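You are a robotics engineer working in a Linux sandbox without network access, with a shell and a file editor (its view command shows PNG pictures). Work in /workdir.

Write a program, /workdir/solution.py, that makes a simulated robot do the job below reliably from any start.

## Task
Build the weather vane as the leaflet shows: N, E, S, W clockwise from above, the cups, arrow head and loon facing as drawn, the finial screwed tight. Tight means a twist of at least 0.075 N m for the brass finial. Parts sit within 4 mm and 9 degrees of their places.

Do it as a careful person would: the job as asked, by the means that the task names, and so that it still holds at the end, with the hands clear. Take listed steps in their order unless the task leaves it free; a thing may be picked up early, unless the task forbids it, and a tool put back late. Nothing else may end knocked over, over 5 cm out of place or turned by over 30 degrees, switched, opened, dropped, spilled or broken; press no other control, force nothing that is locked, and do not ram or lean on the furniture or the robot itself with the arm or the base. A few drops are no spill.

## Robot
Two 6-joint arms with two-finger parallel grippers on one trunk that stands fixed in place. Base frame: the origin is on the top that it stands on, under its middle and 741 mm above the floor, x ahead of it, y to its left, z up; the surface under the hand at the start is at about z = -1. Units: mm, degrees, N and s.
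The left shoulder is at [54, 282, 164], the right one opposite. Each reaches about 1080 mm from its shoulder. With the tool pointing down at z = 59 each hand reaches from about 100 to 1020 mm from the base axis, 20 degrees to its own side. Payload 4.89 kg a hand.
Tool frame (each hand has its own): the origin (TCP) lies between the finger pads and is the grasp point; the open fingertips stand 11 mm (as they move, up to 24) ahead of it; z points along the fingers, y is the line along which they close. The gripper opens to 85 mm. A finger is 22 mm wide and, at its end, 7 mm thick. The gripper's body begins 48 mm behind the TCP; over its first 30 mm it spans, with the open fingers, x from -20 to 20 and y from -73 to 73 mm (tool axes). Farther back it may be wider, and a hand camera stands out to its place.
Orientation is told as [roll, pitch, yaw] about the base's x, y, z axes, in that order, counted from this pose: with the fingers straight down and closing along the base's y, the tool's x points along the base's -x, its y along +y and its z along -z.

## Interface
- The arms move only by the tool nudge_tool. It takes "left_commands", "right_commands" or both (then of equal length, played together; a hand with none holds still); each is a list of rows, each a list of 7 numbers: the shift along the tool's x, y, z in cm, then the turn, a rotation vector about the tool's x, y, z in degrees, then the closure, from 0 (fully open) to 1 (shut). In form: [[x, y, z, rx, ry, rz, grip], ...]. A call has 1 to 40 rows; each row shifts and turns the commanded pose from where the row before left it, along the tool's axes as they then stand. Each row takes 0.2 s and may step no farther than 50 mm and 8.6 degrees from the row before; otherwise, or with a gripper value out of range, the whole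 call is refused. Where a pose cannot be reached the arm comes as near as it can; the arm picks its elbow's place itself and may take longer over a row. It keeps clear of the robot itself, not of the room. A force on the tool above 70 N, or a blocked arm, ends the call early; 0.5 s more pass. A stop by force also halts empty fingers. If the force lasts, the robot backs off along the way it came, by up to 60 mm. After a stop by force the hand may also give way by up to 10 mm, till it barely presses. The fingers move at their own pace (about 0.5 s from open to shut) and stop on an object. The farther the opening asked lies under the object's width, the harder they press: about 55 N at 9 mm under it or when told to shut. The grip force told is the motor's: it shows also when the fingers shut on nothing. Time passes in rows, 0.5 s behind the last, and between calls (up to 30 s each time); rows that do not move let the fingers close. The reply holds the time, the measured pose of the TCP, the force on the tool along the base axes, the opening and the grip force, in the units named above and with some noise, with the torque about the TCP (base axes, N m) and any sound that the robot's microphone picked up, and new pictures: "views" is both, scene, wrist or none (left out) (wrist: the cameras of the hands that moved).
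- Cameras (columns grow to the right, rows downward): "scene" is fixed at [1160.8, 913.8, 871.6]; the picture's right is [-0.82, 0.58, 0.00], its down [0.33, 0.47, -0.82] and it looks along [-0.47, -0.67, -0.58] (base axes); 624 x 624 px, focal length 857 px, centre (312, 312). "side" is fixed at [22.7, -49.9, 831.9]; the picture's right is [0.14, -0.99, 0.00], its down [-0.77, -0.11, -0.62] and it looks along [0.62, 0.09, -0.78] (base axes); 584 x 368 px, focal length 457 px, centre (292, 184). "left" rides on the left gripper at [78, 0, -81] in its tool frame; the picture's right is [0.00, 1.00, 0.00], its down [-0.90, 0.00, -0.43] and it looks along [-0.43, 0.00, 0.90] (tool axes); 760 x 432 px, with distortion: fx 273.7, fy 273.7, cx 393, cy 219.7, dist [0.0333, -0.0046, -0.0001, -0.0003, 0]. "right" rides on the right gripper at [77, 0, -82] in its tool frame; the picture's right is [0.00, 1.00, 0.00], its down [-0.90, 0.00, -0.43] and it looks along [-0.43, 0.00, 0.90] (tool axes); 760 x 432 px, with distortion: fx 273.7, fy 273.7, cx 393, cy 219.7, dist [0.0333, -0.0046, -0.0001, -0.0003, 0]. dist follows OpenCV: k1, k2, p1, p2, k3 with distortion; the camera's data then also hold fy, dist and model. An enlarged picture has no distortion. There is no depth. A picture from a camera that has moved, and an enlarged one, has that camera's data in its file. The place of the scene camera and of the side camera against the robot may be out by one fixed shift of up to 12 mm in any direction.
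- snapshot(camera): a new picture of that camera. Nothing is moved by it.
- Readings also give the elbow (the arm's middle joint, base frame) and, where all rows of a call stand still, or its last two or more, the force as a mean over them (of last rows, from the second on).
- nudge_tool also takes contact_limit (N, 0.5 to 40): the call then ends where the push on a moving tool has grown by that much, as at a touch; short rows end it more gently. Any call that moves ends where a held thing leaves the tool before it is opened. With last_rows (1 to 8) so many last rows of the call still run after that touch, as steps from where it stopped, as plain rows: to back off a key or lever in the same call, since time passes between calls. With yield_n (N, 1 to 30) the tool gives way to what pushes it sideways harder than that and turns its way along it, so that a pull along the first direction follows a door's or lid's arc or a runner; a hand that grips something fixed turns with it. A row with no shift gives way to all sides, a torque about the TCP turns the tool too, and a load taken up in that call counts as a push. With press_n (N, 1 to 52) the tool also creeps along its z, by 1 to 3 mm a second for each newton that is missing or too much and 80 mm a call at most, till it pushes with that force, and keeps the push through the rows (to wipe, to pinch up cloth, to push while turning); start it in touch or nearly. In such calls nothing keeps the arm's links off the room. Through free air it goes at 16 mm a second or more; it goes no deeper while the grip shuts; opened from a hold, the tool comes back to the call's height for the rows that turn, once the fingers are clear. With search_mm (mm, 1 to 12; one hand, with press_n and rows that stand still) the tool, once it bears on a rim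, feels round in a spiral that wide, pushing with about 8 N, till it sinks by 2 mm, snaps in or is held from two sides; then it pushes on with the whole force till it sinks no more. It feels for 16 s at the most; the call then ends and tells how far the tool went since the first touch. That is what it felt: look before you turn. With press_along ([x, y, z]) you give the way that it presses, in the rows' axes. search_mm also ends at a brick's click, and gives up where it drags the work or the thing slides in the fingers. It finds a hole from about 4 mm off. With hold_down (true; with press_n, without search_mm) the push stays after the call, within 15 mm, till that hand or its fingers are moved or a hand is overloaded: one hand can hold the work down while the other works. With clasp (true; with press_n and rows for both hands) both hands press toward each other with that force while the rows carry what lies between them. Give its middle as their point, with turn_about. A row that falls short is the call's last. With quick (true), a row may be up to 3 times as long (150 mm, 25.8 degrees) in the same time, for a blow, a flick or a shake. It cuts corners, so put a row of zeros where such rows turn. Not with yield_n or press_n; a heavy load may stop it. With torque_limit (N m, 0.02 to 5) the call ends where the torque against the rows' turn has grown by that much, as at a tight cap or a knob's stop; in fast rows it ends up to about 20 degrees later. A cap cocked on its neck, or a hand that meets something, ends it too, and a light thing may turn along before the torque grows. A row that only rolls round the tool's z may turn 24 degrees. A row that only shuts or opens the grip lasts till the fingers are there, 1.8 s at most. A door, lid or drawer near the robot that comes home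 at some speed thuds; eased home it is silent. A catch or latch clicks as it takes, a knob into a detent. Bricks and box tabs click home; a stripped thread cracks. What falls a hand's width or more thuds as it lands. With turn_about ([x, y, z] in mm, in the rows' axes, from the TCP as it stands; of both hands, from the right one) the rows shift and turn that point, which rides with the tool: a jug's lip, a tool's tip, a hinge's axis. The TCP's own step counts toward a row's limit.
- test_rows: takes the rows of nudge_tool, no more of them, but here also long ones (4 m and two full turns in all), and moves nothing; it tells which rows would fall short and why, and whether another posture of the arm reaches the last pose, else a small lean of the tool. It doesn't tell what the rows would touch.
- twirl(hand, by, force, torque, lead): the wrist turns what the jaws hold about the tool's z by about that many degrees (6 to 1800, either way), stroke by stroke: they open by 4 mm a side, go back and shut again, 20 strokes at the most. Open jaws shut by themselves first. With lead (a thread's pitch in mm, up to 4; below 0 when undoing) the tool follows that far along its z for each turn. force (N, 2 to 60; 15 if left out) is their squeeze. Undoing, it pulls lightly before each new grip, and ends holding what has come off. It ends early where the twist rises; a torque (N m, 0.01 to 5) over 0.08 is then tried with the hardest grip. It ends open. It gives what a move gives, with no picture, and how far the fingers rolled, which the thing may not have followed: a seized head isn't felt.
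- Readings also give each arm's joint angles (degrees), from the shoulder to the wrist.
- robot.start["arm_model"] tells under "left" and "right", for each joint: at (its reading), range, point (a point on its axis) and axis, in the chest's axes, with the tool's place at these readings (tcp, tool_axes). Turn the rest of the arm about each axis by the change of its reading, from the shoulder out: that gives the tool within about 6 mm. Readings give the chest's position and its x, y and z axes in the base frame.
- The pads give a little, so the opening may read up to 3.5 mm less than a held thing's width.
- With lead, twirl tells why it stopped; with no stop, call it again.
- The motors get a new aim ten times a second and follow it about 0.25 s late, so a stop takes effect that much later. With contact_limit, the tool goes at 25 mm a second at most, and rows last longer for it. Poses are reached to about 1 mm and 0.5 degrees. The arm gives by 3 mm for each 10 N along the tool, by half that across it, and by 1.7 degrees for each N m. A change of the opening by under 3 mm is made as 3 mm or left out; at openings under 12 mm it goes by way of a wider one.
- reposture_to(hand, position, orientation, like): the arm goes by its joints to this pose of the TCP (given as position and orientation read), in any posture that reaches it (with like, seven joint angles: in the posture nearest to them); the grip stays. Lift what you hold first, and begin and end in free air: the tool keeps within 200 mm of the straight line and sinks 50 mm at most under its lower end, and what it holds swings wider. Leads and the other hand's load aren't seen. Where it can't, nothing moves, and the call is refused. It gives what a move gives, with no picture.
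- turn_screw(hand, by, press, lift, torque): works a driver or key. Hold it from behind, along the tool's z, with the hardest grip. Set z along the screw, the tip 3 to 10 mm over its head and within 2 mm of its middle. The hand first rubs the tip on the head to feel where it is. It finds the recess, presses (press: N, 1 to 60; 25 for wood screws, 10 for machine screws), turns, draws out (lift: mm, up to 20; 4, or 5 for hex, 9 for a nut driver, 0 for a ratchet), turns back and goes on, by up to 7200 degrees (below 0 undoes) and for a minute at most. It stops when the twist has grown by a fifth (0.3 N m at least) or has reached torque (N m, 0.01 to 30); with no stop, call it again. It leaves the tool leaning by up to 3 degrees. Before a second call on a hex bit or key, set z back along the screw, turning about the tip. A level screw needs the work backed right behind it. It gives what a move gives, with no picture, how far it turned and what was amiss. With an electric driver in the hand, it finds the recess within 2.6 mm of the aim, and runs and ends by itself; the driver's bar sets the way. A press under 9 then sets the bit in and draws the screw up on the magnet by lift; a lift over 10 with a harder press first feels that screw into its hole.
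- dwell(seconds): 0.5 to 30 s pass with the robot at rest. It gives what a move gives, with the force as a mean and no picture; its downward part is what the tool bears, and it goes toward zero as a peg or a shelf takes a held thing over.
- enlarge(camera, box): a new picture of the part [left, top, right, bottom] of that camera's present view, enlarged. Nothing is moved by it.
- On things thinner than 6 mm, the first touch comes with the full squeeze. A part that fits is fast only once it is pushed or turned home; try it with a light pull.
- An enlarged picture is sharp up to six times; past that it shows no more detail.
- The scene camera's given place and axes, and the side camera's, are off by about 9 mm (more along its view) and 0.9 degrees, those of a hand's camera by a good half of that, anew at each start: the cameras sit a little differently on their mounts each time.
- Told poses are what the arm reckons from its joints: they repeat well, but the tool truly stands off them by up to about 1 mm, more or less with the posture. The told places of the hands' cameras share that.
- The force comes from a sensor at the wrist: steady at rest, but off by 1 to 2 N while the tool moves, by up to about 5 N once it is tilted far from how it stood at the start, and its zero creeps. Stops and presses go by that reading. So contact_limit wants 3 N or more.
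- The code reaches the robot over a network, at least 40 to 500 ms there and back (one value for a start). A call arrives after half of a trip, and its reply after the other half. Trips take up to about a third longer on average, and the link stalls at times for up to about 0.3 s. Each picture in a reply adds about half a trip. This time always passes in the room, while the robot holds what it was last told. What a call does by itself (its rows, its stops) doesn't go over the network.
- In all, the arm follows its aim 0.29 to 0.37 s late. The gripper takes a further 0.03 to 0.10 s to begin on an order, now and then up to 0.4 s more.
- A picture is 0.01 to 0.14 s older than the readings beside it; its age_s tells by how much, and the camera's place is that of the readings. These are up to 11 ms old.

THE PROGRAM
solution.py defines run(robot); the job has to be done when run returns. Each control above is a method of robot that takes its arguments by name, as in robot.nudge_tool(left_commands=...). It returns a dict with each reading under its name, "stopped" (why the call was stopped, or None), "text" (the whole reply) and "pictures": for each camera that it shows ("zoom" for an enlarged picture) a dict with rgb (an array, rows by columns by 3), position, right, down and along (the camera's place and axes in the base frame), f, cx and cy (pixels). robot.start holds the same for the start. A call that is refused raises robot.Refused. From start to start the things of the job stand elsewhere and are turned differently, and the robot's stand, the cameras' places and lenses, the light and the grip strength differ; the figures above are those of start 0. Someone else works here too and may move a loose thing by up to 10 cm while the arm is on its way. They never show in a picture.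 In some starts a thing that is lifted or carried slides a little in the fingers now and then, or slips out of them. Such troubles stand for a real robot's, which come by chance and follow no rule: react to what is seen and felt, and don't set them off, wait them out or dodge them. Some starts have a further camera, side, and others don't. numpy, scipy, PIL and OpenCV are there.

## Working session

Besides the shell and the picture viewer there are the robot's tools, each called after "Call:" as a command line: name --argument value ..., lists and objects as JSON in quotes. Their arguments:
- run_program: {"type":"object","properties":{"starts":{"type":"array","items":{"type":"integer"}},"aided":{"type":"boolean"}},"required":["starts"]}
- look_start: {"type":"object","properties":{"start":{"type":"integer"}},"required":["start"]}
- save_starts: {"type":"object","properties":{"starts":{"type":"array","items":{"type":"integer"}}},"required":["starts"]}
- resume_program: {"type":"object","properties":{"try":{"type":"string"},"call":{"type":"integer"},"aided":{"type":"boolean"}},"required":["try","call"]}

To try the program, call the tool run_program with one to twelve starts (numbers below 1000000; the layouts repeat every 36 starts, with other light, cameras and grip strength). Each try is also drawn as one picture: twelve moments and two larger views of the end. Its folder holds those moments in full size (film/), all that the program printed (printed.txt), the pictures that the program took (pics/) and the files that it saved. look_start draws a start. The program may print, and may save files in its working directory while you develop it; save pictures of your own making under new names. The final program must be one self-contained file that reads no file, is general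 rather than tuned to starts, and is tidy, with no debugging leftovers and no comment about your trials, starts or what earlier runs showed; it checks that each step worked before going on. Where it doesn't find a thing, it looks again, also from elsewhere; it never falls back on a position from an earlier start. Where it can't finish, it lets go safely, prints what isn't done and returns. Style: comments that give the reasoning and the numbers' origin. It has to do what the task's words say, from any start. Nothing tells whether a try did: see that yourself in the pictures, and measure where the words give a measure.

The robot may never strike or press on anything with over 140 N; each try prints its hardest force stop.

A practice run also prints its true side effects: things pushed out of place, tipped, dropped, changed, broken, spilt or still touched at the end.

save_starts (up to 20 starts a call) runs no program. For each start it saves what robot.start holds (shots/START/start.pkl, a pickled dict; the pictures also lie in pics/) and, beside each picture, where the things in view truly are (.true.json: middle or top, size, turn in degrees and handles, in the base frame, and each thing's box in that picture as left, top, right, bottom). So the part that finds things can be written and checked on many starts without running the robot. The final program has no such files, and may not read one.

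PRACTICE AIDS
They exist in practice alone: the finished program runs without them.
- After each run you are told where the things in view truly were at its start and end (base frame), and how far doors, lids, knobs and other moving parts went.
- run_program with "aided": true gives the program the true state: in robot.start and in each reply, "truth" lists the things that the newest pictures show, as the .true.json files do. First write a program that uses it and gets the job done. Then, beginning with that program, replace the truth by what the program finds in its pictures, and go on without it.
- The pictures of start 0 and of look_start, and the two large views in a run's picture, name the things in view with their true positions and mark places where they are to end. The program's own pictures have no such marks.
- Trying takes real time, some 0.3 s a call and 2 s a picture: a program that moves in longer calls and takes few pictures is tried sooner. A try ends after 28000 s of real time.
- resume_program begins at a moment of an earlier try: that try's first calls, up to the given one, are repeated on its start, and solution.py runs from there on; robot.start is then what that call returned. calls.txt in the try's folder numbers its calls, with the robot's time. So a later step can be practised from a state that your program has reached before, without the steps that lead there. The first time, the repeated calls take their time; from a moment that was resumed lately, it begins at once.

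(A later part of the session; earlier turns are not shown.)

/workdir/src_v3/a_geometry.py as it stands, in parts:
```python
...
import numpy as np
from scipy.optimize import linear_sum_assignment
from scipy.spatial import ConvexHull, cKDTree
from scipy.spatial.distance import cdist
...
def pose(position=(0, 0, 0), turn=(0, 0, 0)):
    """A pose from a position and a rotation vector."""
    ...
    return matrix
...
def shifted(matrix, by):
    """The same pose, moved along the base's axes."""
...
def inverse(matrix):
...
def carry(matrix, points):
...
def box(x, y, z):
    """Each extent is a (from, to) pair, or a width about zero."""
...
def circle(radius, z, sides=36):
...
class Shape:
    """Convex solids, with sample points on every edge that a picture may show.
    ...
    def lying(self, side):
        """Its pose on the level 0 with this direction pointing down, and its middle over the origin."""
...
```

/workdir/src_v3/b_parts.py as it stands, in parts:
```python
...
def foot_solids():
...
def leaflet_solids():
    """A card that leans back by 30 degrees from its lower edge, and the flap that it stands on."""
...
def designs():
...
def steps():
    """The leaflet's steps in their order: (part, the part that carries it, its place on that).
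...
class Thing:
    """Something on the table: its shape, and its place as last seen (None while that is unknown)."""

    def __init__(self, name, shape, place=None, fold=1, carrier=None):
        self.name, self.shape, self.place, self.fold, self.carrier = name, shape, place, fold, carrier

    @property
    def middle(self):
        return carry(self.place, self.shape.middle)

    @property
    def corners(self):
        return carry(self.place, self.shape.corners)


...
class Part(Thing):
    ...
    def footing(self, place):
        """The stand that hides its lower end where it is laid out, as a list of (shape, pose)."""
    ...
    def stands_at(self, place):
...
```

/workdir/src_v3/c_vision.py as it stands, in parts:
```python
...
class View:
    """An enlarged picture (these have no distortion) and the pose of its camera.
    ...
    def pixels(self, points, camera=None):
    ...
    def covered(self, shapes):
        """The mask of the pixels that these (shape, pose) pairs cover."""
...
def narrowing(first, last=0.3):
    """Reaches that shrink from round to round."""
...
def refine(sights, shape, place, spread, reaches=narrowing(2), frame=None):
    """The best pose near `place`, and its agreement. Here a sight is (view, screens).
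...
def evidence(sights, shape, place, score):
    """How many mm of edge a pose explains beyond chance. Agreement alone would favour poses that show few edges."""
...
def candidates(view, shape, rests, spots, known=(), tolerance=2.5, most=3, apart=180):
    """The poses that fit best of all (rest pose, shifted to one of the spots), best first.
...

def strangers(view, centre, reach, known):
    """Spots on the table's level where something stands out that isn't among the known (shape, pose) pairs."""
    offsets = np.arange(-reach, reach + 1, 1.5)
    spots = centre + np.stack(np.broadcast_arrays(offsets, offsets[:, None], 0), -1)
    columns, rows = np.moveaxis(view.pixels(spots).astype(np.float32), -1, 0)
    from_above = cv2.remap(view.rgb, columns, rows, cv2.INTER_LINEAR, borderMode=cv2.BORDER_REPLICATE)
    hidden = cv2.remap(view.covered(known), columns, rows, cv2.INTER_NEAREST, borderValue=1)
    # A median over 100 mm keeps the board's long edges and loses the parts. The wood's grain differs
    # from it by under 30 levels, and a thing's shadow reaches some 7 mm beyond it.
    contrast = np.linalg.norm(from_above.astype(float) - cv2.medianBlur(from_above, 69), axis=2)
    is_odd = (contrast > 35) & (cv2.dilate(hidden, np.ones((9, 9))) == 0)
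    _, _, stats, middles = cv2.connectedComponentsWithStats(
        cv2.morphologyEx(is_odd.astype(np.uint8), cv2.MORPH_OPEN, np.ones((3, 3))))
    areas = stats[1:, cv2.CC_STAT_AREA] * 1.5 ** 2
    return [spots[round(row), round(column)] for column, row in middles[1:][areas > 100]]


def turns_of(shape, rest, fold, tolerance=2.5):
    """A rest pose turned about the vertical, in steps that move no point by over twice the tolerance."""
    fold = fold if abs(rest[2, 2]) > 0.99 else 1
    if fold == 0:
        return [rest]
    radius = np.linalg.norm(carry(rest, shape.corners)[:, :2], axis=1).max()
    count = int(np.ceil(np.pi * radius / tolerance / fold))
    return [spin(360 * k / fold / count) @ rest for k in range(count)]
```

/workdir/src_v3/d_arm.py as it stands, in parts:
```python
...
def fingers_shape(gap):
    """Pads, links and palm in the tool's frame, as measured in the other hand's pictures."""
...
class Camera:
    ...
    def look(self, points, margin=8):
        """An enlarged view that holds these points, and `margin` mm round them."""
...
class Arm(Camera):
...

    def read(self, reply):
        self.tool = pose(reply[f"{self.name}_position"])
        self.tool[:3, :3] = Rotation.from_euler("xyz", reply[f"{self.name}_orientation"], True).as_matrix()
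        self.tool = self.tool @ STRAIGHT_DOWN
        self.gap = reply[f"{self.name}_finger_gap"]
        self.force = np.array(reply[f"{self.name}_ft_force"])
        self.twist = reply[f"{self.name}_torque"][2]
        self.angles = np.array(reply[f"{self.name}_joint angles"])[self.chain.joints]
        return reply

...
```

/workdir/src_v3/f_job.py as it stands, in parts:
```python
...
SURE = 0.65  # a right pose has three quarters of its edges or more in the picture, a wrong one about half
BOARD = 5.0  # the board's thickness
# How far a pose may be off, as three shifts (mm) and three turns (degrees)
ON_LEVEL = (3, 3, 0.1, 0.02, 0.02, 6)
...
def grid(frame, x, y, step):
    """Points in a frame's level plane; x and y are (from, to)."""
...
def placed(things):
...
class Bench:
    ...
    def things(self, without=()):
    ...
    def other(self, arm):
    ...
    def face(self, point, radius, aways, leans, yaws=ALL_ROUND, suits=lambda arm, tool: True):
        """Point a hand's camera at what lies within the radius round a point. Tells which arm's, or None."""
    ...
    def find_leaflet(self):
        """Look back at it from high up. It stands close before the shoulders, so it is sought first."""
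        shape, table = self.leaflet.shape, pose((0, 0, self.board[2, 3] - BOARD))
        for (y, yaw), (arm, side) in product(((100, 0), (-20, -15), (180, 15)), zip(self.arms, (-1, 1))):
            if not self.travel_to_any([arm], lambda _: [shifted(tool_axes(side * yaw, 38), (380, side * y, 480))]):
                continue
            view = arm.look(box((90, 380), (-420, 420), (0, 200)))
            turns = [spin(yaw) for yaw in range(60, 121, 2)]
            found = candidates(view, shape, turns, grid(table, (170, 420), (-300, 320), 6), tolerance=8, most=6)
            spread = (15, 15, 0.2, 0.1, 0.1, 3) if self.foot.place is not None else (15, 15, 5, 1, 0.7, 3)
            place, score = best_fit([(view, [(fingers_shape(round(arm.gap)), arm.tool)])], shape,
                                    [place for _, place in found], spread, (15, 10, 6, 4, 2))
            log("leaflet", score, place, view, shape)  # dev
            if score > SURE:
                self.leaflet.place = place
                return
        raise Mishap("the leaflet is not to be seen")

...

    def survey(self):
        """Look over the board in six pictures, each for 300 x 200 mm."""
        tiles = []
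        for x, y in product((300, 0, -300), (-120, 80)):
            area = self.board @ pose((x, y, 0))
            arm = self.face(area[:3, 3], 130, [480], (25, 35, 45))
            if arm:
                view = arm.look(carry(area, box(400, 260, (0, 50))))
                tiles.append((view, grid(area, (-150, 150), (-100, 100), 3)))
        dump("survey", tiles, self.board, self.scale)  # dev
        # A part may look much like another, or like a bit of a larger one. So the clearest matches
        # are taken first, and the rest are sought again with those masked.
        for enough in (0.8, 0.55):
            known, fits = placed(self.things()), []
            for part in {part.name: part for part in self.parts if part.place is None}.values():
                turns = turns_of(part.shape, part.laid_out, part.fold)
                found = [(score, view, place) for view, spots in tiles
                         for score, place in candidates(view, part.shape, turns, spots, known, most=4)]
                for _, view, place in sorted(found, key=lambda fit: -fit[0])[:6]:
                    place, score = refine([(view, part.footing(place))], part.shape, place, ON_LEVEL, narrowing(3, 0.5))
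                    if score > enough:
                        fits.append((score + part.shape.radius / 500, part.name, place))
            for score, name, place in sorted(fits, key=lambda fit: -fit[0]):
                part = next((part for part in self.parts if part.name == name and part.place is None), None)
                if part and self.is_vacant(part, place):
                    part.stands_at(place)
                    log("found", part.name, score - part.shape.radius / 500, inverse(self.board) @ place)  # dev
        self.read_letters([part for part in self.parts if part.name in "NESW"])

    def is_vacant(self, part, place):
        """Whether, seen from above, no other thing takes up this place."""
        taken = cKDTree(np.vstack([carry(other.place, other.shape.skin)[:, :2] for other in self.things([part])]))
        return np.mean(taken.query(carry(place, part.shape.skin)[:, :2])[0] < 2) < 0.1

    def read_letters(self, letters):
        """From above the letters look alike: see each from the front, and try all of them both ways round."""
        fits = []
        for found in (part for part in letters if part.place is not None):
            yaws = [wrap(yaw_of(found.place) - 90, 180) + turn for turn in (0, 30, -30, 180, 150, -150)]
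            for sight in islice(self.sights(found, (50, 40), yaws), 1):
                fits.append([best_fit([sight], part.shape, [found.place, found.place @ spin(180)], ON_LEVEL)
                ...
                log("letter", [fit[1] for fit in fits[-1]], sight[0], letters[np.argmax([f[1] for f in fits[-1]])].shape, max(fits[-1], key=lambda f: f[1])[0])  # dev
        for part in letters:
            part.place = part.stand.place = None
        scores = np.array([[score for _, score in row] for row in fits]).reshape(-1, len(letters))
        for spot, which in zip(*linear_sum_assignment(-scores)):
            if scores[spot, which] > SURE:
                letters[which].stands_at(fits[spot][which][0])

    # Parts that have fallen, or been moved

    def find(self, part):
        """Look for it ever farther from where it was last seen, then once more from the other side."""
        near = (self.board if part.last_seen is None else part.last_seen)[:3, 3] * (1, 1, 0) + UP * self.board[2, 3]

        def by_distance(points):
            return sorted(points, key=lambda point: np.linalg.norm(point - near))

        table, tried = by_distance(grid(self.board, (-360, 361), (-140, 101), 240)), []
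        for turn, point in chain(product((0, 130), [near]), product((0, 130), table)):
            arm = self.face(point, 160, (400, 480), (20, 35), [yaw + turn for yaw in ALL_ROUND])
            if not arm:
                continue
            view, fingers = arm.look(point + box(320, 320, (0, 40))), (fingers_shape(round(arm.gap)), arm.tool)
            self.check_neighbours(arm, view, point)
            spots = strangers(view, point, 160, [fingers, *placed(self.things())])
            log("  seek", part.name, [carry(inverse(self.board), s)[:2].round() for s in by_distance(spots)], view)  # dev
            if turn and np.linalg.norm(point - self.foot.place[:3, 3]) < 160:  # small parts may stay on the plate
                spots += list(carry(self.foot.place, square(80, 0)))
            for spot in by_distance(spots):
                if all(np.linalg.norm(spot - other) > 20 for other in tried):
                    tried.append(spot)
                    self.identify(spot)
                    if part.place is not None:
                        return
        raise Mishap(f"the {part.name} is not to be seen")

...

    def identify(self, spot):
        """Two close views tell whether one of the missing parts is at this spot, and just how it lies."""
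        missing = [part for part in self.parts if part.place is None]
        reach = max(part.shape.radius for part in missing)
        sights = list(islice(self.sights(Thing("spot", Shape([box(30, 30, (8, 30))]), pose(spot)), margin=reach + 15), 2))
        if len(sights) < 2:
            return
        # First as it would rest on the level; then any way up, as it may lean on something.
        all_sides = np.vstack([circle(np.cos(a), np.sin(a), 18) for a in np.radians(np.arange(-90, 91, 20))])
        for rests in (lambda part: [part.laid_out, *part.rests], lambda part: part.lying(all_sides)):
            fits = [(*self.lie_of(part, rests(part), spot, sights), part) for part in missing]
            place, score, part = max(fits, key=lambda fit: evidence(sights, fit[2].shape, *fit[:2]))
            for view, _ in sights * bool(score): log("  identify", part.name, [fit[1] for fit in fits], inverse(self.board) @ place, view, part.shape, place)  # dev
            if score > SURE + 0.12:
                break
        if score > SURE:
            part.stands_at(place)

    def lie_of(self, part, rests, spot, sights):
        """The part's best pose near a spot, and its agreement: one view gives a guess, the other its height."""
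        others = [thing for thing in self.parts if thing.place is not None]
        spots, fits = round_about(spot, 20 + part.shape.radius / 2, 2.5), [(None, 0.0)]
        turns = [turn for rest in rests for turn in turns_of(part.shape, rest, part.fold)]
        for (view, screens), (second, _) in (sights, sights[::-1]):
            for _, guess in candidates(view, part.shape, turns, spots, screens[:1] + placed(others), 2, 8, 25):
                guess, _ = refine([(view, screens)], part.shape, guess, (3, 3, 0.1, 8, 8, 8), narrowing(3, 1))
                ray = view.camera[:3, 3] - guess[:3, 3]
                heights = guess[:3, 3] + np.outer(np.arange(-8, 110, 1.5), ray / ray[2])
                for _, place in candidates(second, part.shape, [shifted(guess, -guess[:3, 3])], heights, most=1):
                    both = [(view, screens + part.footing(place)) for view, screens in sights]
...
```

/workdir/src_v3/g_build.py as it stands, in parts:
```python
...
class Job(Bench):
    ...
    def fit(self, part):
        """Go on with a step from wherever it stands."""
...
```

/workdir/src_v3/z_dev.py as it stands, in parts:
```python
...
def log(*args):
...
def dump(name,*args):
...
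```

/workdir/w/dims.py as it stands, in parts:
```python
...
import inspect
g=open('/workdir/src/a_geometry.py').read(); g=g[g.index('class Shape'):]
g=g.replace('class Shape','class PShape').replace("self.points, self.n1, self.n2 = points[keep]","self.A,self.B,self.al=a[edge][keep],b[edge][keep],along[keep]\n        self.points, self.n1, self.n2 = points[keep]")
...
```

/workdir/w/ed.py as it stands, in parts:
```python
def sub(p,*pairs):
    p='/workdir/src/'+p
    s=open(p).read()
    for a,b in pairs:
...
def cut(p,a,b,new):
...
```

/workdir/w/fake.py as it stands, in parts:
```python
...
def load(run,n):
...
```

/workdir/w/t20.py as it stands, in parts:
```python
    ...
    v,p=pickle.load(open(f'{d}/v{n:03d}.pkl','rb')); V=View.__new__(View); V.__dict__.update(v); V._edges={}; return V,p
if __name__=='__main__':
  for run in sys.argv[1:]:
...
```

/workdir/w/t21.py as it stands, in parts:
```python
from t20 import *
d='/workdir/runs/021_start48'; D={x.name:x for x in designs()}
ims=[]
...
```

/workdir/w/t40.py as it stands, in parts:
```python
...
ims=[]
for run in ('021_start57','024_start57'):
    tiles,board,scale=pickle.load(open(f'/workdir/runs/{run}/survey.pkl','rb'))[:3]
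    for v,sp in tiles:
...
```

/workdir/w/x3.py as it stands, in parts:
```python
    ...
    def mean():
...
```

View /workdir/w/o.png

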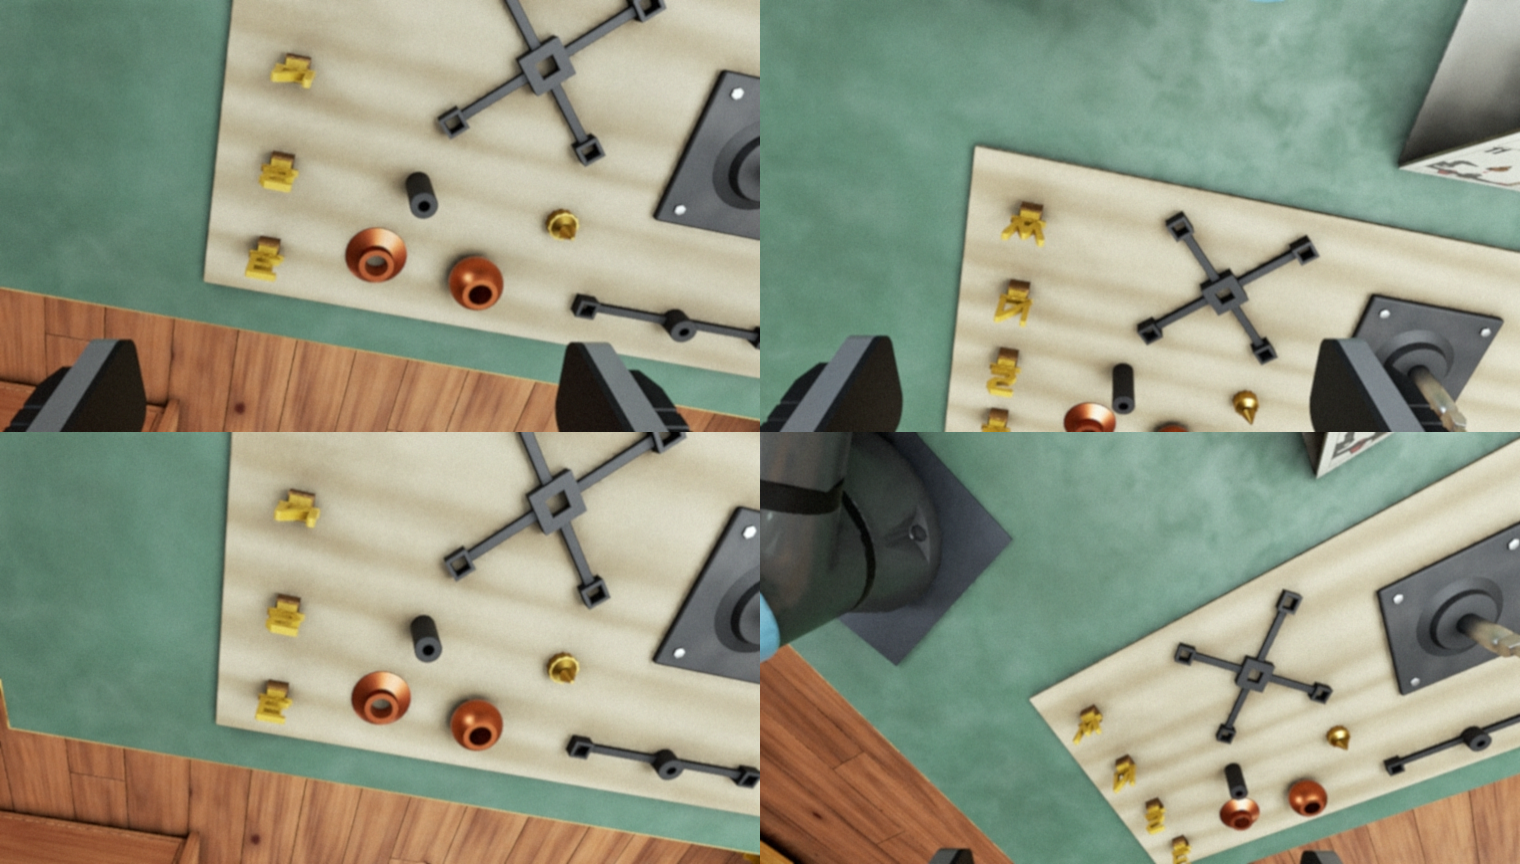

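```bash
cd /workdir/w && cat > t41.py <<'EOF'
from dev import *
from t20 import getview
def mk(v):
    V=View.__new__(View); V.slack=.45; V.__dict__.update(v); V._edges={}; return V
class J: pass
def world(st):
    s=st['scale']; foot=Thing('foot',Shape(foot_solids(),scale=s,step=2),st['foot'],4); leaf=Thing('leaflet',Shape(leaflet_solids(),scale=s,step=6),st['leaflet']); parts=[]
    for d,(_,c,seat) in zip(designs(),steps()): parts.append(Part(d,s,next(t for t in (foot,*parts) if t.name==c),seat))
    for p,(a,b,c) in zip(parts,st['parts']):
        p.place,p.seated=a,b
        if p.stand: p.stand.place=c
    return foot,leaf,parts
def blobs(view, centre, reach, known):
    offsets = np.arange(-reach, reach + 1, 1.5)
    spots = centre + np.stack(np.broadcast_arrays(offsets, offsets[:, None], 0), -1)
    columns, rows = np.moveaxis(view.pixels(spots).astype(np.float32), -1, 0)
    from_above = cv2.remap(view.rgb, columns, rows, cv2.INTER_LINEAR, borderMode=cv2.BORDER_REPLICATE)
    hidden = cv2.remap(view.covered(known), columns, rows, cv2.INTER_NEAREST, borderValue=1)
    med=cv2.medianBlur(from_above, 69).astype(float)
    contrast = np.linalg.norm(from_above.astype(float) - med, axis=2)
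    free=cv2.dilate(hidden, np.ones((9, 9))) == 0
    is_odd = (contrast > 35) & free
    n, lab, stats, middles = cv2.connectedComponentsWithStats(cv2.morphologyEx(is_odd.astype(np.uint8), cv2.MORPH_OPEN, np.ones((3, 3))))
    g=cv2.morphologyEx(from_above,cv2.MORPH_GRADIENT,np.ones((3,3))); g=np.linalg.norm(g.astype(float),axis=2)
    out=[]; im=from_above[:,:,::-1].copy(); im[~free]//=2
    for k in range(1,n):
        if stats[k,4]*2.25>100:
            m=lab==k; out.append((spots[round(middles[k][1]),round(middles[k][0])],stats[k,4]*2.25,np.percentile(contrast[m],80),np.percentile(g[m],80)))
            cs,_=cv2.findContours(m.astype('u1'),0,1); cv2.drawContours(im,cs,-1,(255,0,255),1)
    im=cv2.resize(im,None,fx=1.7,fy=1.7)
    for k in range(1,n):
        if stats[k,4]*2.25>100:
            m=lab==k; cv2.putText(im,'%d/%d'%(np.percentile(contrast[m],80),np.percentile(g[m],80)),tuple(int(v*1.7) for v in middles[k]),0,.4,(255,0,0),1)
    return out,im
if __name__=='__main__':
  ims=[]
  for run,ref in (('021_start48',)*2,('021_start68',)*2,('024_start57','021_start57'),('024_start38',)*2):
    tiles,board,scale=pickle.load(open(f'/workdir/runs/{run}/survey.pkl','rb'))[:3]
    foot,leaf,parts=world(pickle.load(open(f'/workdir/runs/{ref}/state00.pkl','rb')))
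    th=[foot,leaf]+[t for p in parts if p.name not in 'NESW' for t in (p,p.stand) if t and t.place is not None]
    for v,sp in [tiles[k] for k in (1,2,3,4,5)]:
        V=mk(v); out,im=blobs(V,sp.mean(0),160,placed(th)); ims.append(im)
  cv2.imwrite('o.png',np.vstack([np.hstack(ims[k:k+5]) for k in range(0,20,5)]))
EOF
python3 t41.py
```

```text
(no output)
```

View /workdir/w/o.png

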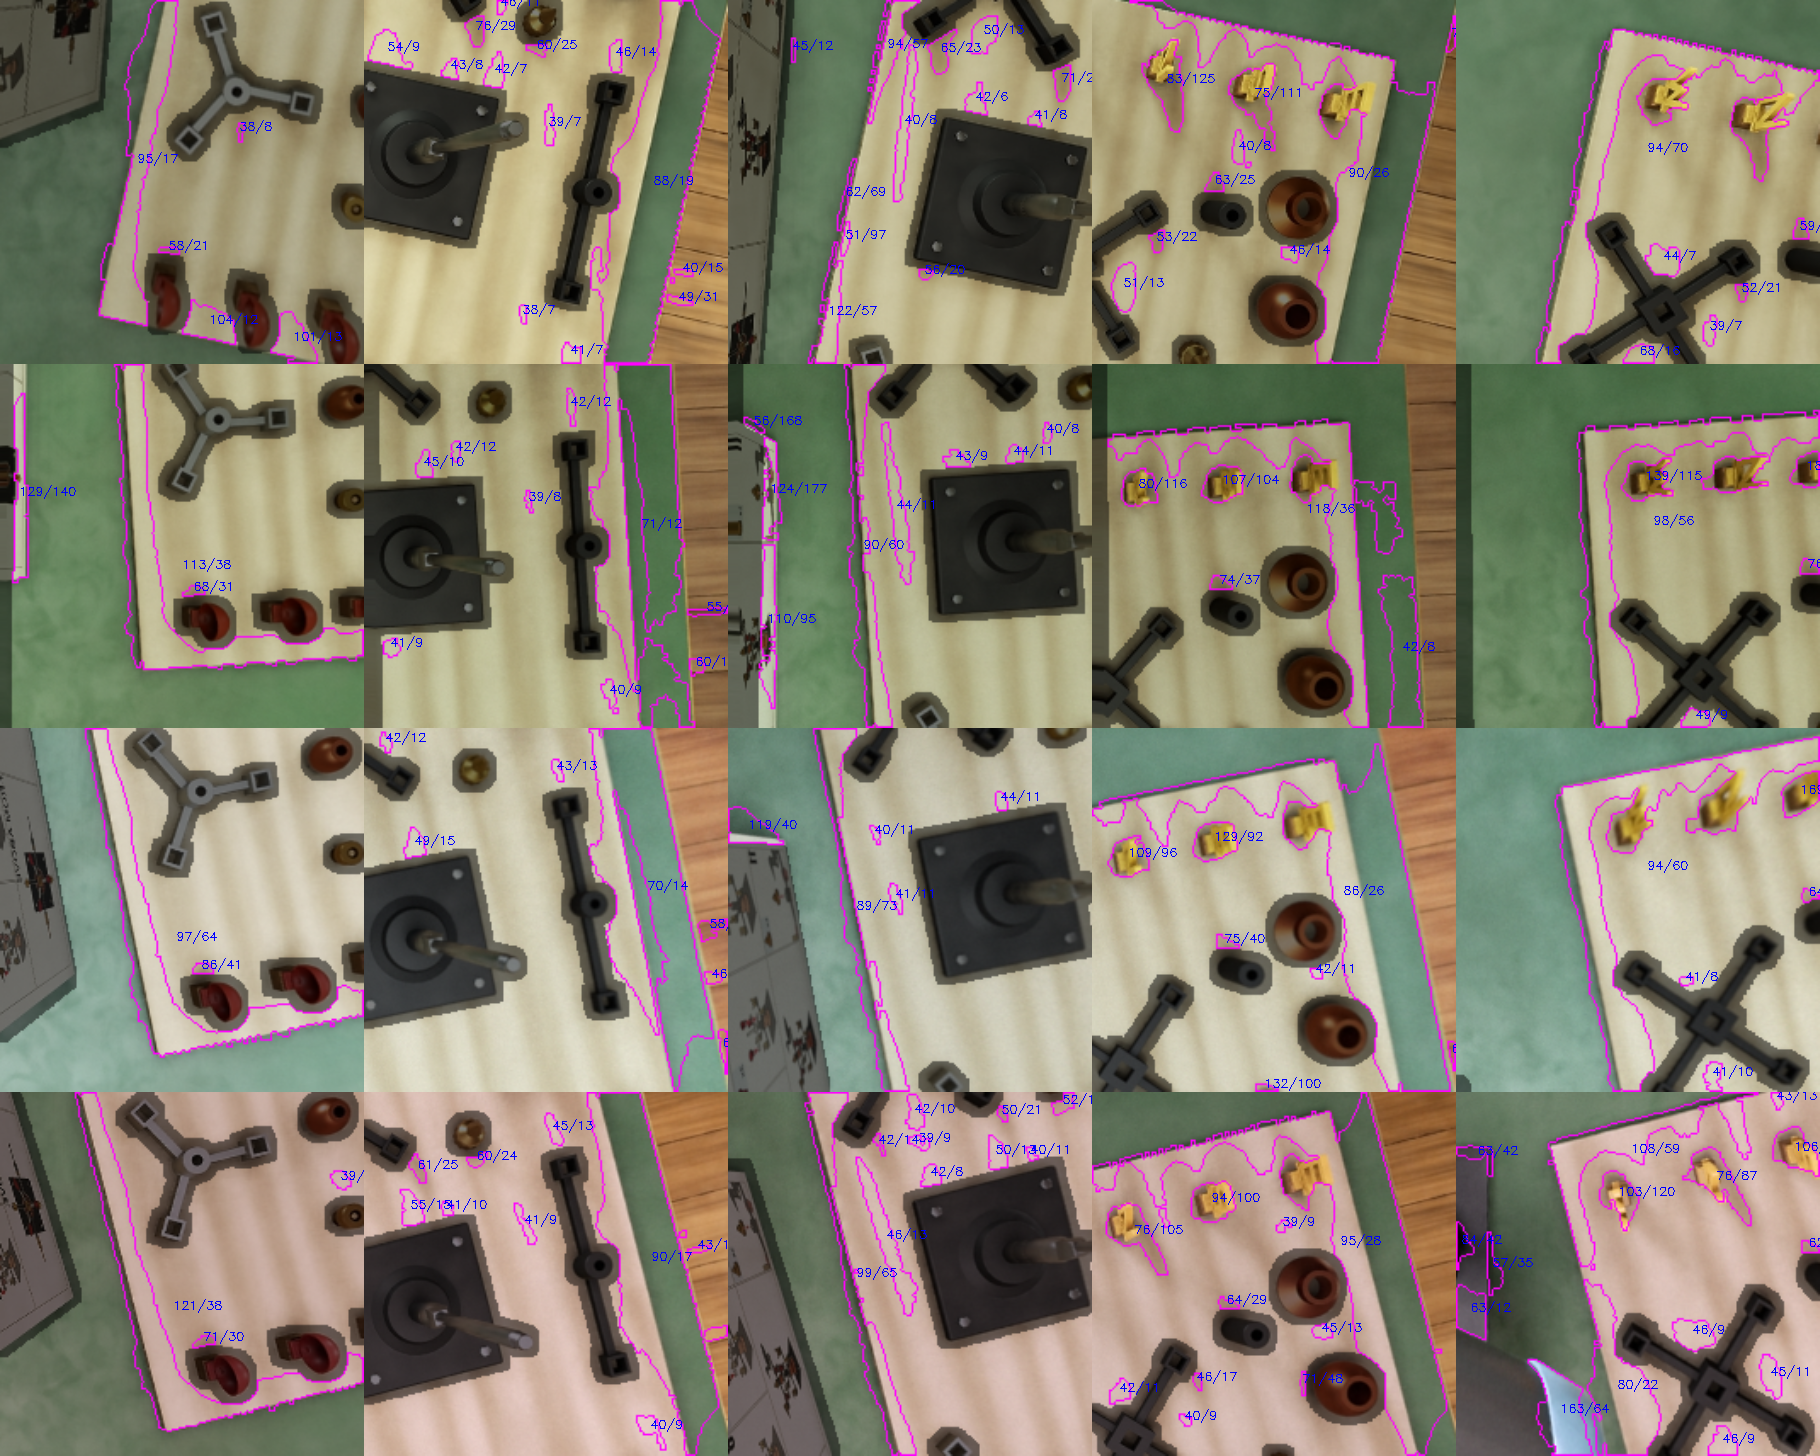

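```bash
cd /workdir/w && cat > t42.py <<'EOF'
from t41 import *
def blobs(view, area, reach, known):
    offsets = np.arange(-reach, reach + 1, 1.5)
    spots = carry(area,np.stack(np.broadcast_arrays(offsets, offsets[:, None], 0), -1))
    columns, rows = np.moveaxis(view.pixels(spots).astype(np.float32), -1, 0)
    from_above = cv2.remap(view.rgb, columns, rows, cv2.INTER_LINEAR, borderMode=cv2.BORDER_REPLICATE)
    hidden = cv2.dilate(cv2.remap(view.covered(known), columns, rows, cv2.INTER_NEAREST, borderValue=1),np.ones((7,7)))
    free=hidden==0
    g=np.linalg.norm(cv2.morphologyEx(from_above,cv2.MORPH_GRADIENT,np.ones((3,3))),axis=2)
    edge=((g>45)&free).astype('u1')
    wide=cv2.dilate((g>30).astype('u1')*free,np.ones((3,3)))
    for sh in ((1,45),(45,1)): edge[cv2.morphologyEx(wide,cv2.MORPH_OPEN,np.ones(sh),borderValue=0)>0]=0
    body=cv2.morphologyEx(cv2.morphologyEx(edge,cv2.MORPH_CLOSE,np.ones((15,15))),cv2.MORPH_OPEN,np.ones((7,7)))
    n, lab, stats, middles = cv2.connectedComponentsWithStats(body)
    out=[]; im=from_above[:,:,::-1].copy(); im[~free]//=2; im[edge>0]=(255,255,0)
    for k in range(1,n):
            m=lab==k; out.append((spots[round(middles[k][1]),round(middles[k][0])],stats[k,4]*2.25))
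            cs,_=cv2.findContours(m.astype('u1'),0,1); cv2.drawContours(im,cs,-1,(255,0,255),1)
    im=cv2.resize(im,None,fx=1.7,fy=1.7)
    for k in range(1,n): cv2.putText(im,'%d'%(stats[k,4]*2.25),tuple(int(v*1.7) for v in middles[k]),0,.5,(0,0,255),1)
    return out,im
if __name__=='__main__':
  ims=[]
  for run,ref in (('021_start48',)*2,('021_start68',)*2,('024_start57','021_start57'),('024_start38',)*2):
    tiles,board,scale=pickle.load(open(f'/workdir/runs/{run}/survey.pkl','rb'))[:3]
    foot,leaf,parts=world(pickle.load(open(f'/workdir/runs/{ref}/state00.pkl','rb')))
    th=[foot,leaf]+[t for p in parts if p.name not in 'NESW' and '021' in run for t in (p,p.stand) if t and t.place is not None]
    for v,sp in [tiles[k] for k in (0,2,3,4,5)]:
        V=mk(v); out,im=blobs(V,shifted(board,sp.mean(0)-board[:3,3]),160,placed(th)); ims.append(im)
  cv2.imwrite('o.png',np.vstack([np.hstack(ims[k:k+5]) for k in range(0,20,5)]))
EOF
python3 t42.py
```

```text
(no output)
```

View /workdir/w/o.png

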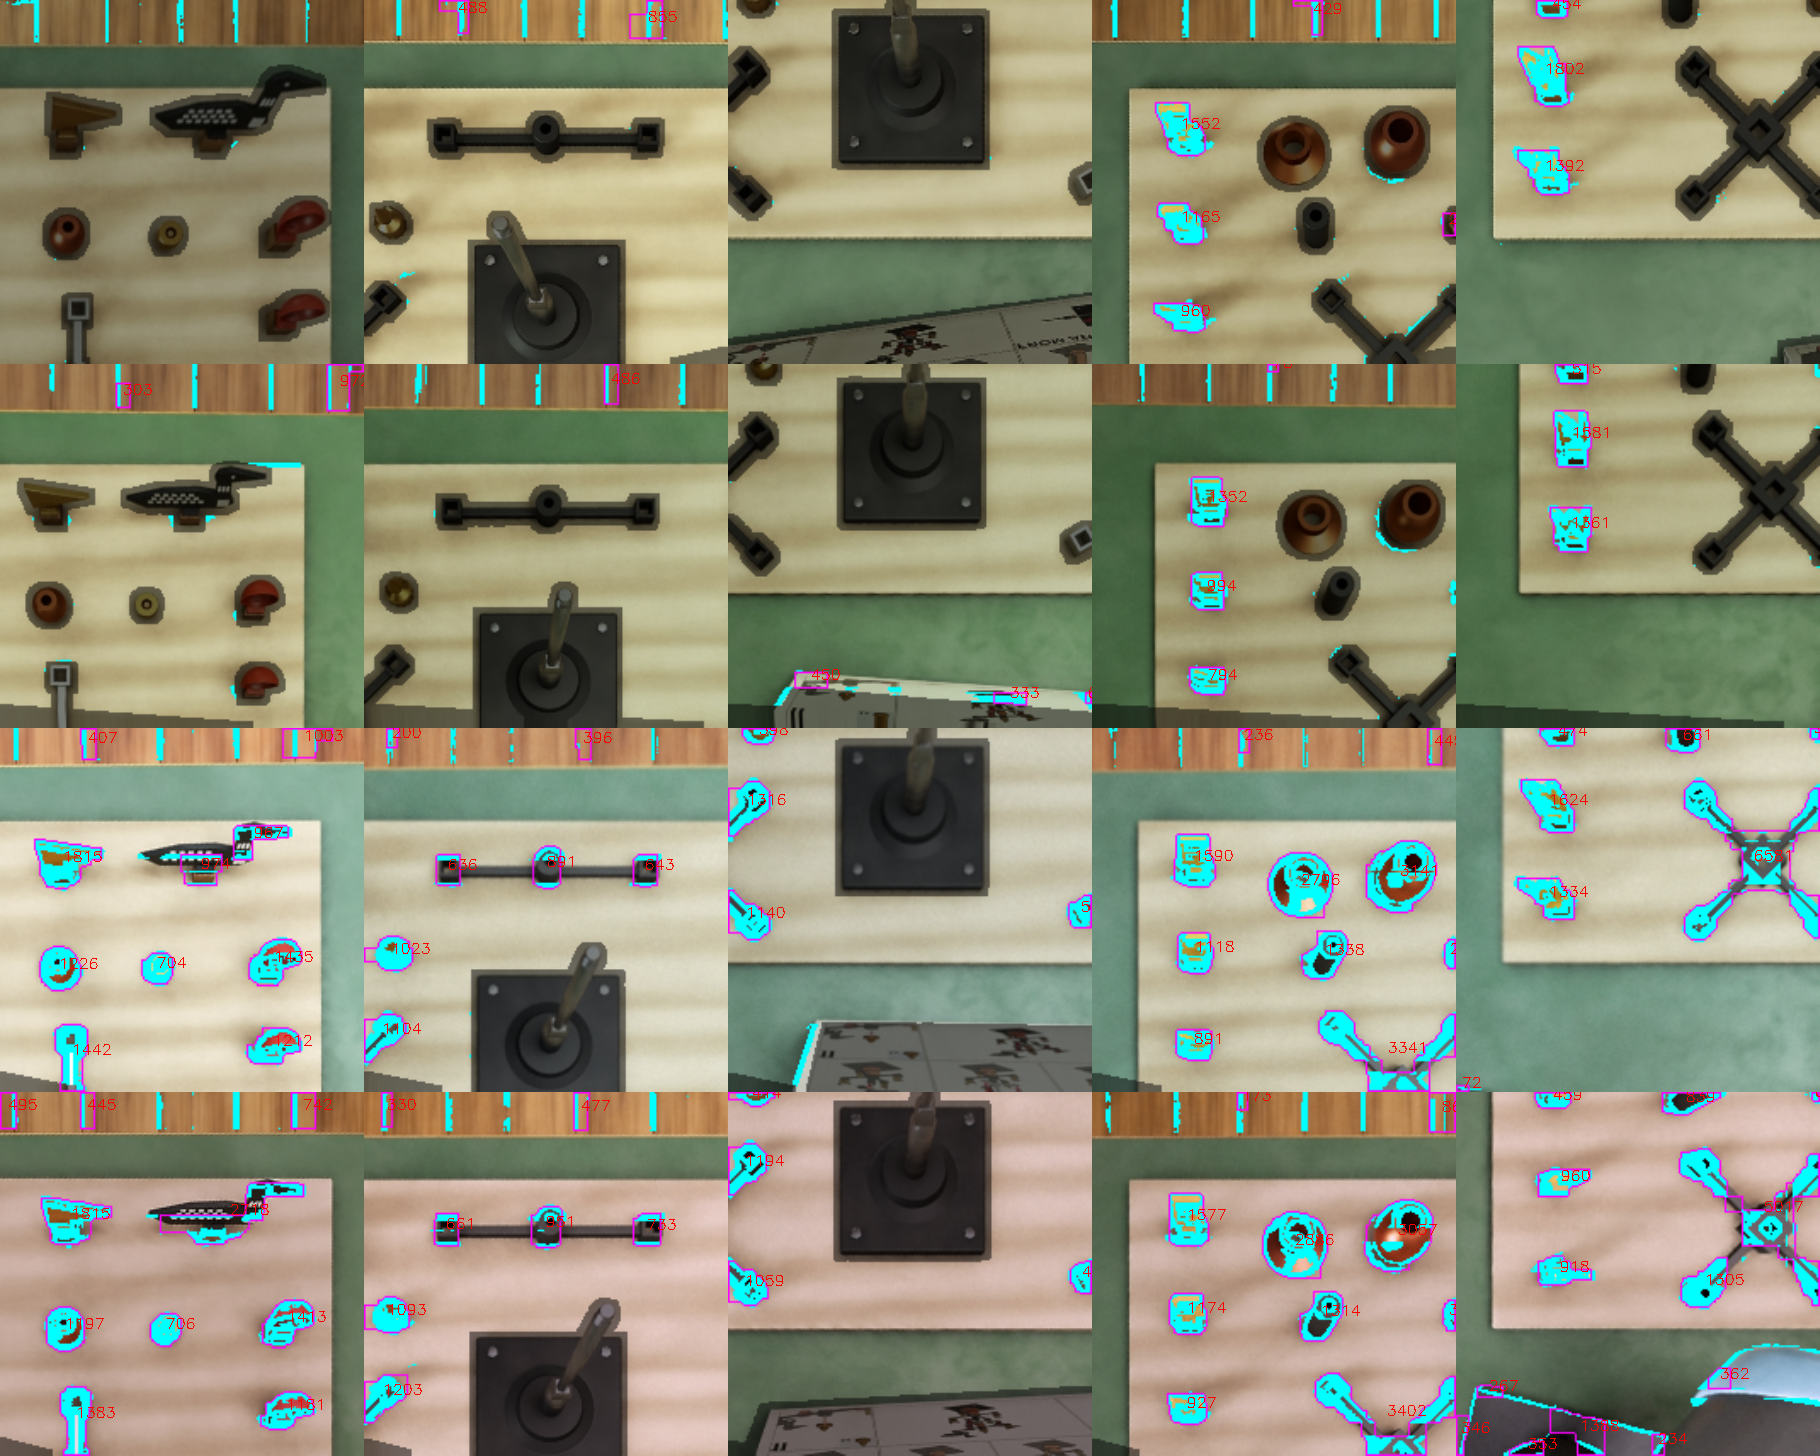

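```bash
cd /workdir/w && cat > e50.py <<'EOF'
from ed import *
cut('c_vision.py','def strangers(','def turns_of','''def strangers(view, area, reach, known):
    """The spots where something stands out that isn't among the known (shape, pose) pairs.

    They lie within the reach (x, y) of a frame that is level with the board and turned like it.
    """
    def morph(image, how, *size):
        return cv2.morphologyEx(image.astype(np.uint8), how, np.ones(size), borderValue=0)

    x, y = (np.arange(-side - 30, side + 31, 1.5) for side in reach)
    offsets = np.stack(np.broadcast_arrays(x, y[:, None], 0), -1)
    columns, rows = np.moveaxis(view.pixels(carry(area, offsets)).astype(np.float32), -1, 0)
    from_above = cv2.remap(view.rgb, columns, rows, cv2.INTER_LINEAR)
    hidden = cv2.remap(view.covered(known), columns, rows, cv2.INTER_NEAREST, borderValue=1)
    contrast = np.linalg.norm(cv2.morphologyEx(from_above, cv2.MORPH_GRADIENT, np.ones((3, 3))), axis=2)
    contrast[morph(hidden, cv2.MORPH_DILATE, 7, 7) > 0] = 0
    # Grain and shadows change by under 40 levels in 3 mm, a part's edges by about 100. So do the
    # edges of board and table, but these run straight on for 70 mm and more.
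    wide = morph(contrast > 30, cv2.MORPH_DILATE, 3, 3)
    contrast[(morph(wide, cv2.MORPH_OPEN, 1, 45) | morph(wide, cv2.MORPH_OPEN, 45, 1)) > 0] = 0
    bodies = morph(morph(contrast > 45, cv2.MORPH_CLOSE, 15, 15), cv2.MORPH_OPEN, 7, 7)
    middles = [offsets[round(row), round(column)] for column, row in cv2.connectedComponentsWithStats(bodies)[3][1:]]
    return [carry(area, middle) for middle in middles if (np.abs(middle[:2]) < reach).all()]


''')
cut('f_job.py','    def survey(self):','    # Parts that have fallen','''    def survey(self):
        """Look over the board in six pictures, each for 300 x 200 mm."""
        tiles, fits, known = [], [], placed(self.things())
        for x, y in product((300, 0, -300), (-120, 80)):
            area = self.board @ pose((x, y, 0))
            arm = self.face(area[:3, 3], 130, [480], (25, 35, 45))
            if arm:
                tiles.append((arm.look(carry(area, box(400, 260, (0, 50)))), area, arm.fingers))
        dump("survey", [tile[:2] for tile in tiles], self.board, self.scale)  # dev
        # From this high the letters are too small to read.
        for part in {part.name: part for part in self.missing() if part.name not in "NESW"}.values():
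            turns = turns_of(part.shape, part.laid_out, part.fold)
            found = [(score, view, place) for view, area, _ in tiles for score, place in
                     candidates(view, part.shape, turns, grid(area, (-150, 150), (-100, 100), 3), known, most=4)]
            for _, view, place in sorted(found, key=lambda fit: -fit[0])[:6]:
                place, score = refine([(view, part.footing(place))], part.shape, place, ON_LEVEL, narrowing(3, 0.5))
                if score > CLEAR:
                    fits.append((score + part.shape.radius / 500, part.name, place))
        # A part may look like a bit of a larger one, so large and clear matches are taken first.
        for score, name, place in sorted(fits, key=lambda fit: -fit[0]):
            part = next((part for part in self.missing() if part.name == name), None)
            if part and self.is_vacant(part, place):
                part.stands_at(place)
                log("found", part.name, score - part.shape.radius / 500, inverse(self.board) @ place)  # dev
        for view, area, fingers in reversed(tiles):
            for spot in strangers(view, area, (165, 115), [fingers, *placed(self.things())]):
                if self.missing():
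                    self.identify(spot)

    def missing(self):
        return [part for part in self.parts if part.place is None]

    def from_above(self, without):
        """The other things' points as seen from above, for asking what is nearest."""
        return cKDTree(np.vstack([carry(other.place, other.shape.skin)[:, :2] for other in self.things([without])]))

    def is_vacant(self, part, place):
        return np.mean(self.from_above(part).query(carry(place, part.shape.skin)[:, :2])[0] < 2) < 0.1

''')
sub('f_job.py',
('BOARD = 5.0','CLEAR = 0.78  # where many poses are tried, the best of the wrong ones come to 0.7\nBOARD = 5.0'),
('(-360, 361), (-140, 101), 240)), []','(-360, 361), (-90, 151), 240)), []'),
('''            view, fingers = arm.look(point + box(320, 320, (0, 40))), (fingers_shape(round(arm.gap)), arm.tool)
''','''            area = shifted(self.board, point - self.board[:3, 3])
            view, fingers = arm.look(carry(area, box(320, 320, (0, 40)))), arm.fingers
'''),
('strangers(view, point, 160, [','strangers(view, area, (160, 160), ['),
)
cut('f_job.py','    def identify(self, spot):','    def lie_of','''    def identify(self, spot):
        """Two close views tell whether one of the missing parts is at this spot, and just how it lies."""
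        missing = {part.name: part for part in reversed(self.missing())}.values()
        something = Thing("something", Shape([box(30, 30, (8, 30))]), pose(spot))
        sights = list(islice(self.sights(something, margin=15 + max(part.shape.radius for part in missing)), 2))
        if len(sights) < 2:
            return
        # First as it is laid out; then as it rests on the level; then any way up, as it may lean on something.
        all_sides, fits = np.vstack([circle(np.cos(a), np.sin(a), 18) for a in np.radians(range(-90, 91, 20))]), []
        for rests in (lambda part: [part.laid_out], lambda part: part.rests, lambda part: part.lying(all_sides)):
            fits += [(*self.lie_of(part, rests(part), spot, sights), part) for part in missing]
            place, score, part = max(fits, key=lambda fit: evidence(sights, fit[2].shape, *fit[:2]))
            for view, _ in sights * bool(score): log("  identify", part.name, [fit[1] for fit in fits], inverse(self.board) @ place, view, part.shape, place)  # dev
            if score > CLEAR:
                break
        if score > SURE + 0.04:
            part.stands_at(place)

''')
sub('d_arm.py',('''    def read(self, reply):''','''    @property
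    def fingers(self):
        return fingers_shape(round(self.gap)), self.tool

    def read(self, reply):'''))
import re
for f in ('f_job.py','g_build.py'):
    p='/workdir/src/'+f; s=open(p).read(); s=s.replace('(fingers_shape(round(arm.gap)), arm.tool)','arm.fingers'); open(p,'w').write(s)
sub('a_geometry.py',('from scipy.optimize import linear_sum_assignment\n',''))
EOF
python3 e50.py; grep -n -A12 "plan ring" /tmp/sim/21_0/log.txt | head -30 | cut -c1-170; ls /tmp/sim/21_0/state13*; cat fake.py | head -60; grep -h "^leaflet" ../runs/02[134]*/log.txt | cut -c1-60
```

```text
208:plan ring right tilts 0.00 0.01 cam -0.00 width 21.10 pinch [-0.0, 0.0, 21.1]
209-  close 0.49 (-0.8 -0.8 -0.0 |-0.0 0.0 -1.7) #90
210-!! the ring is no longer where it was
211-== call 420 t 597.00 cpu 430.79 wall 577.03
212-  seek ring [[-24.0, -190.0]] #91
213-  seek ring [[-23.0, -193.0]] #92
214-  identify ring [0.65] (-31.2 80.5 57.6 |-114.1 -3.2 3.8) #93
215-  identify ring [0.65] (-31.2 80.5 57.6 |-114.1 -3.2 3.8) #94
216-  identify ring [0.55] (-13.0 75.2 46.4 |178.3 64.1 -91.0) #95
217-  identify ring [0.55] (-13.0 75.2 46.4 |178.3 64.1 -91.0) #96
218-  identify ring [0.70] (11.9 -24.3 6.9 |171.6 47.6 104.5) #97
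219-  identify ring [0.70] (11.9 -24.3 6.9 |171.6 47.6 104.5) #98
220:plan ring right
221:plan ring right
222:plan ring right
223:plan ring right
224:plan ring right
225:plan ring right
226-!! there is no way to grasp the ring
227-== call 454 t 651.60 cpu 518.74 wall 698.27
228:plan ring right
229:plan ring right
230:plan ring right
231:plan ring right
232:plan ring right
233:plan ring right
234-!! there is no way to grasp the ring
235-== call 455 t 654.60 cpu 577.40 wall 778.47
236:plan ring right
237:plan ring right
/tmp/sim/21_0/state13.pkl
/tmp/sim/21_0/state13_420.pkl
/tmp/sim/21_0/state13_454.pkl
/tmp/sim/21_0/state13_455.pkl
/tmp/sim/21_0/state13_456.pkl
/tmp/sim/21_0/state13_457.pkl
/tmp/sim/21_0/state13_458.pkl
/tmp/sim/21_0/state13_459.pkl
/tmp/sim/21_0/state13_460.pkl
from dev import *
class Fake:
    def __init__(s,i): s.start=pickle.load(open(f'/workdir/shots/{i}/start.pkl','rb'))
def setarm(arm,tool):
    arm.tool=tool; arm.angles=arm.chain.solve(tool); assert arm.angles is not None
Lf=pickle.load(open('/workdir/w/leaf36.pkl','rb'))
def bench(i):
    b=Bench(Fake(i)); F,s,P,_=Lf[i]; b.scale=s; b.board=F
    b.foot=Thing('foot',Shape(foot_solids(),scale=s,step=2),F); b.leaflet=Thing('leaflet',Shape(leaflet_solids(),scale=s,step=6),P)
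    for a in b.arms: setarm(a,b.parking(a))
    return b
def terms(room,tool):
    a=room.arm.chain.solve(tool)
    if a is None: return None
    L=room.arm.chain.limbs(a); c,r=L[:,:3],L[:,3]
    return round((room.tree.query(c)[0]-r).min()), round(((cdist(c,room.other[:,:3])-room.other[:,3]).min(1)-r).min())
def load(run,n):
    st=pickle.load(open(glob.glob(f'/workdir/runs/{run}*')[0]+f'/state{n}.pkl','rb'))
    j=Job(Fake(int(run.split('start')[1])%36)); restore(j,st)
    for a,(m,o,t) in zip(j.arms,st['arms']): setarm(a,t); a.gap=o
    return j
def simstate(tag,n):
    st=pickle.load(open(f'/tmp/sim/{tag}/state{n}.pkl','rb'))
    j=Job(Fake(int(tag.split('_')[0]))); restore(j,st)
    for a,(m,o,t),g in zip(j.arms,st['arms'],st['gaps']): setarm(a,t); a.gap=g; a.reaches=lambda p:True
    return j
leaflet 0.99 (285.1 -5.5 -10.8 |-0.5 0.1 73.0) #1
leaflet 0.90 (285.1 -5.4 1.9 |0.1 0.0 72.9) #2
leaflet 0.97 (274.4 125.6 4.3 |0.2 -0.4 94.6) #1
leaflet 0.97 (279.6 119.6 0.7 |0.0 0.1 95.0) #2
leaflet 0.98 (293.6 -28.2 0.6 |0.1 0.1 95.1) #47
leaflet 0.95 (278.8 129.7 0.7 |0.0 0.1 95.2) #94
leaflet 0.96 (335.2 114.8 8.3 |-0.0 -0.2 79.3) #1
leaflet 0.77 (327.6 123.4 2.7 |0.0 -0.0 79.5) #2
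leaflet 0.97 (303.7 156.8 14.7 |-0.3 -0.6 91.4) #1
leaflet 0.78 (287.8 140.9 0.8 |-0.0 0.1 91.2) #2
leaflet 0.76 (281.2 -44.9 0.8 |-0.0 0.0 91.7) #52
leaflet 0.78 (277.7 140.4 0.8 |-0.0 0.1 90.7) #99
leaflet 0.96 (335.1 114.5 8.3 |-0.0 -0.2 79.3) #1
leaflet 0.78 (327.4 123.4 2.8 |0.0 -0.0 79.6) #2
leaflet 0.83 (284.9 -85.7 2.8 |0.0 0.0 79.5) #316
leaflet 0.79 (326.0 112.3 2.8 |-0.0 0.0 79.4) #317
leaflet 0.83 (285.4 -73.2 2.8 |0.0 0.0 79.5) #318
leaflet 0.79 (319.0 114.9 2.8 |-0.0 0.0 79.7) #319
leaflet 0.83 (284.8 -72.7 2.8 |0.0 0.0 79.3) #320
leaflet 0.79 (320.5 116.1 2.8 |0.0 -0.0 79.8) #321
leaflet 0.83 (286.2 -73.0 2.8 |0.0 0.0 79.7) #322
leaflet 0.78 (321.9 125.4 2.8 |0.0 -0.0 79.4) #323
leaflet 0.84 (284.3 -83.9 2.8 |0.0 0.0 79.7) #324
leaflet 0.79 (323.0 126.5 2.8 |0.0 -0.0 79.5) #325
leaflet 0.83 (283.4 -84.7 2.8 |0.0 0.0 79.5) #326
leaflet 0.79 (319.4 115.9 2.8 |-0.0 0.0 79.6) #327
leaflet 0.99 (285.2 -5.7 -10.3 |-0.5 0.1 73.0) #1
leaflet 0.90 (285.2 -5.5 1.8 |0.1 0.0 72.9) #2
leaflet 0.96 (335.1 114.5 8.3 |-0.0 -0.2 79.3) #1
leaflet 0.78 (327.5 124.4 2.6 |0.0 0.0 79.6) #2
```

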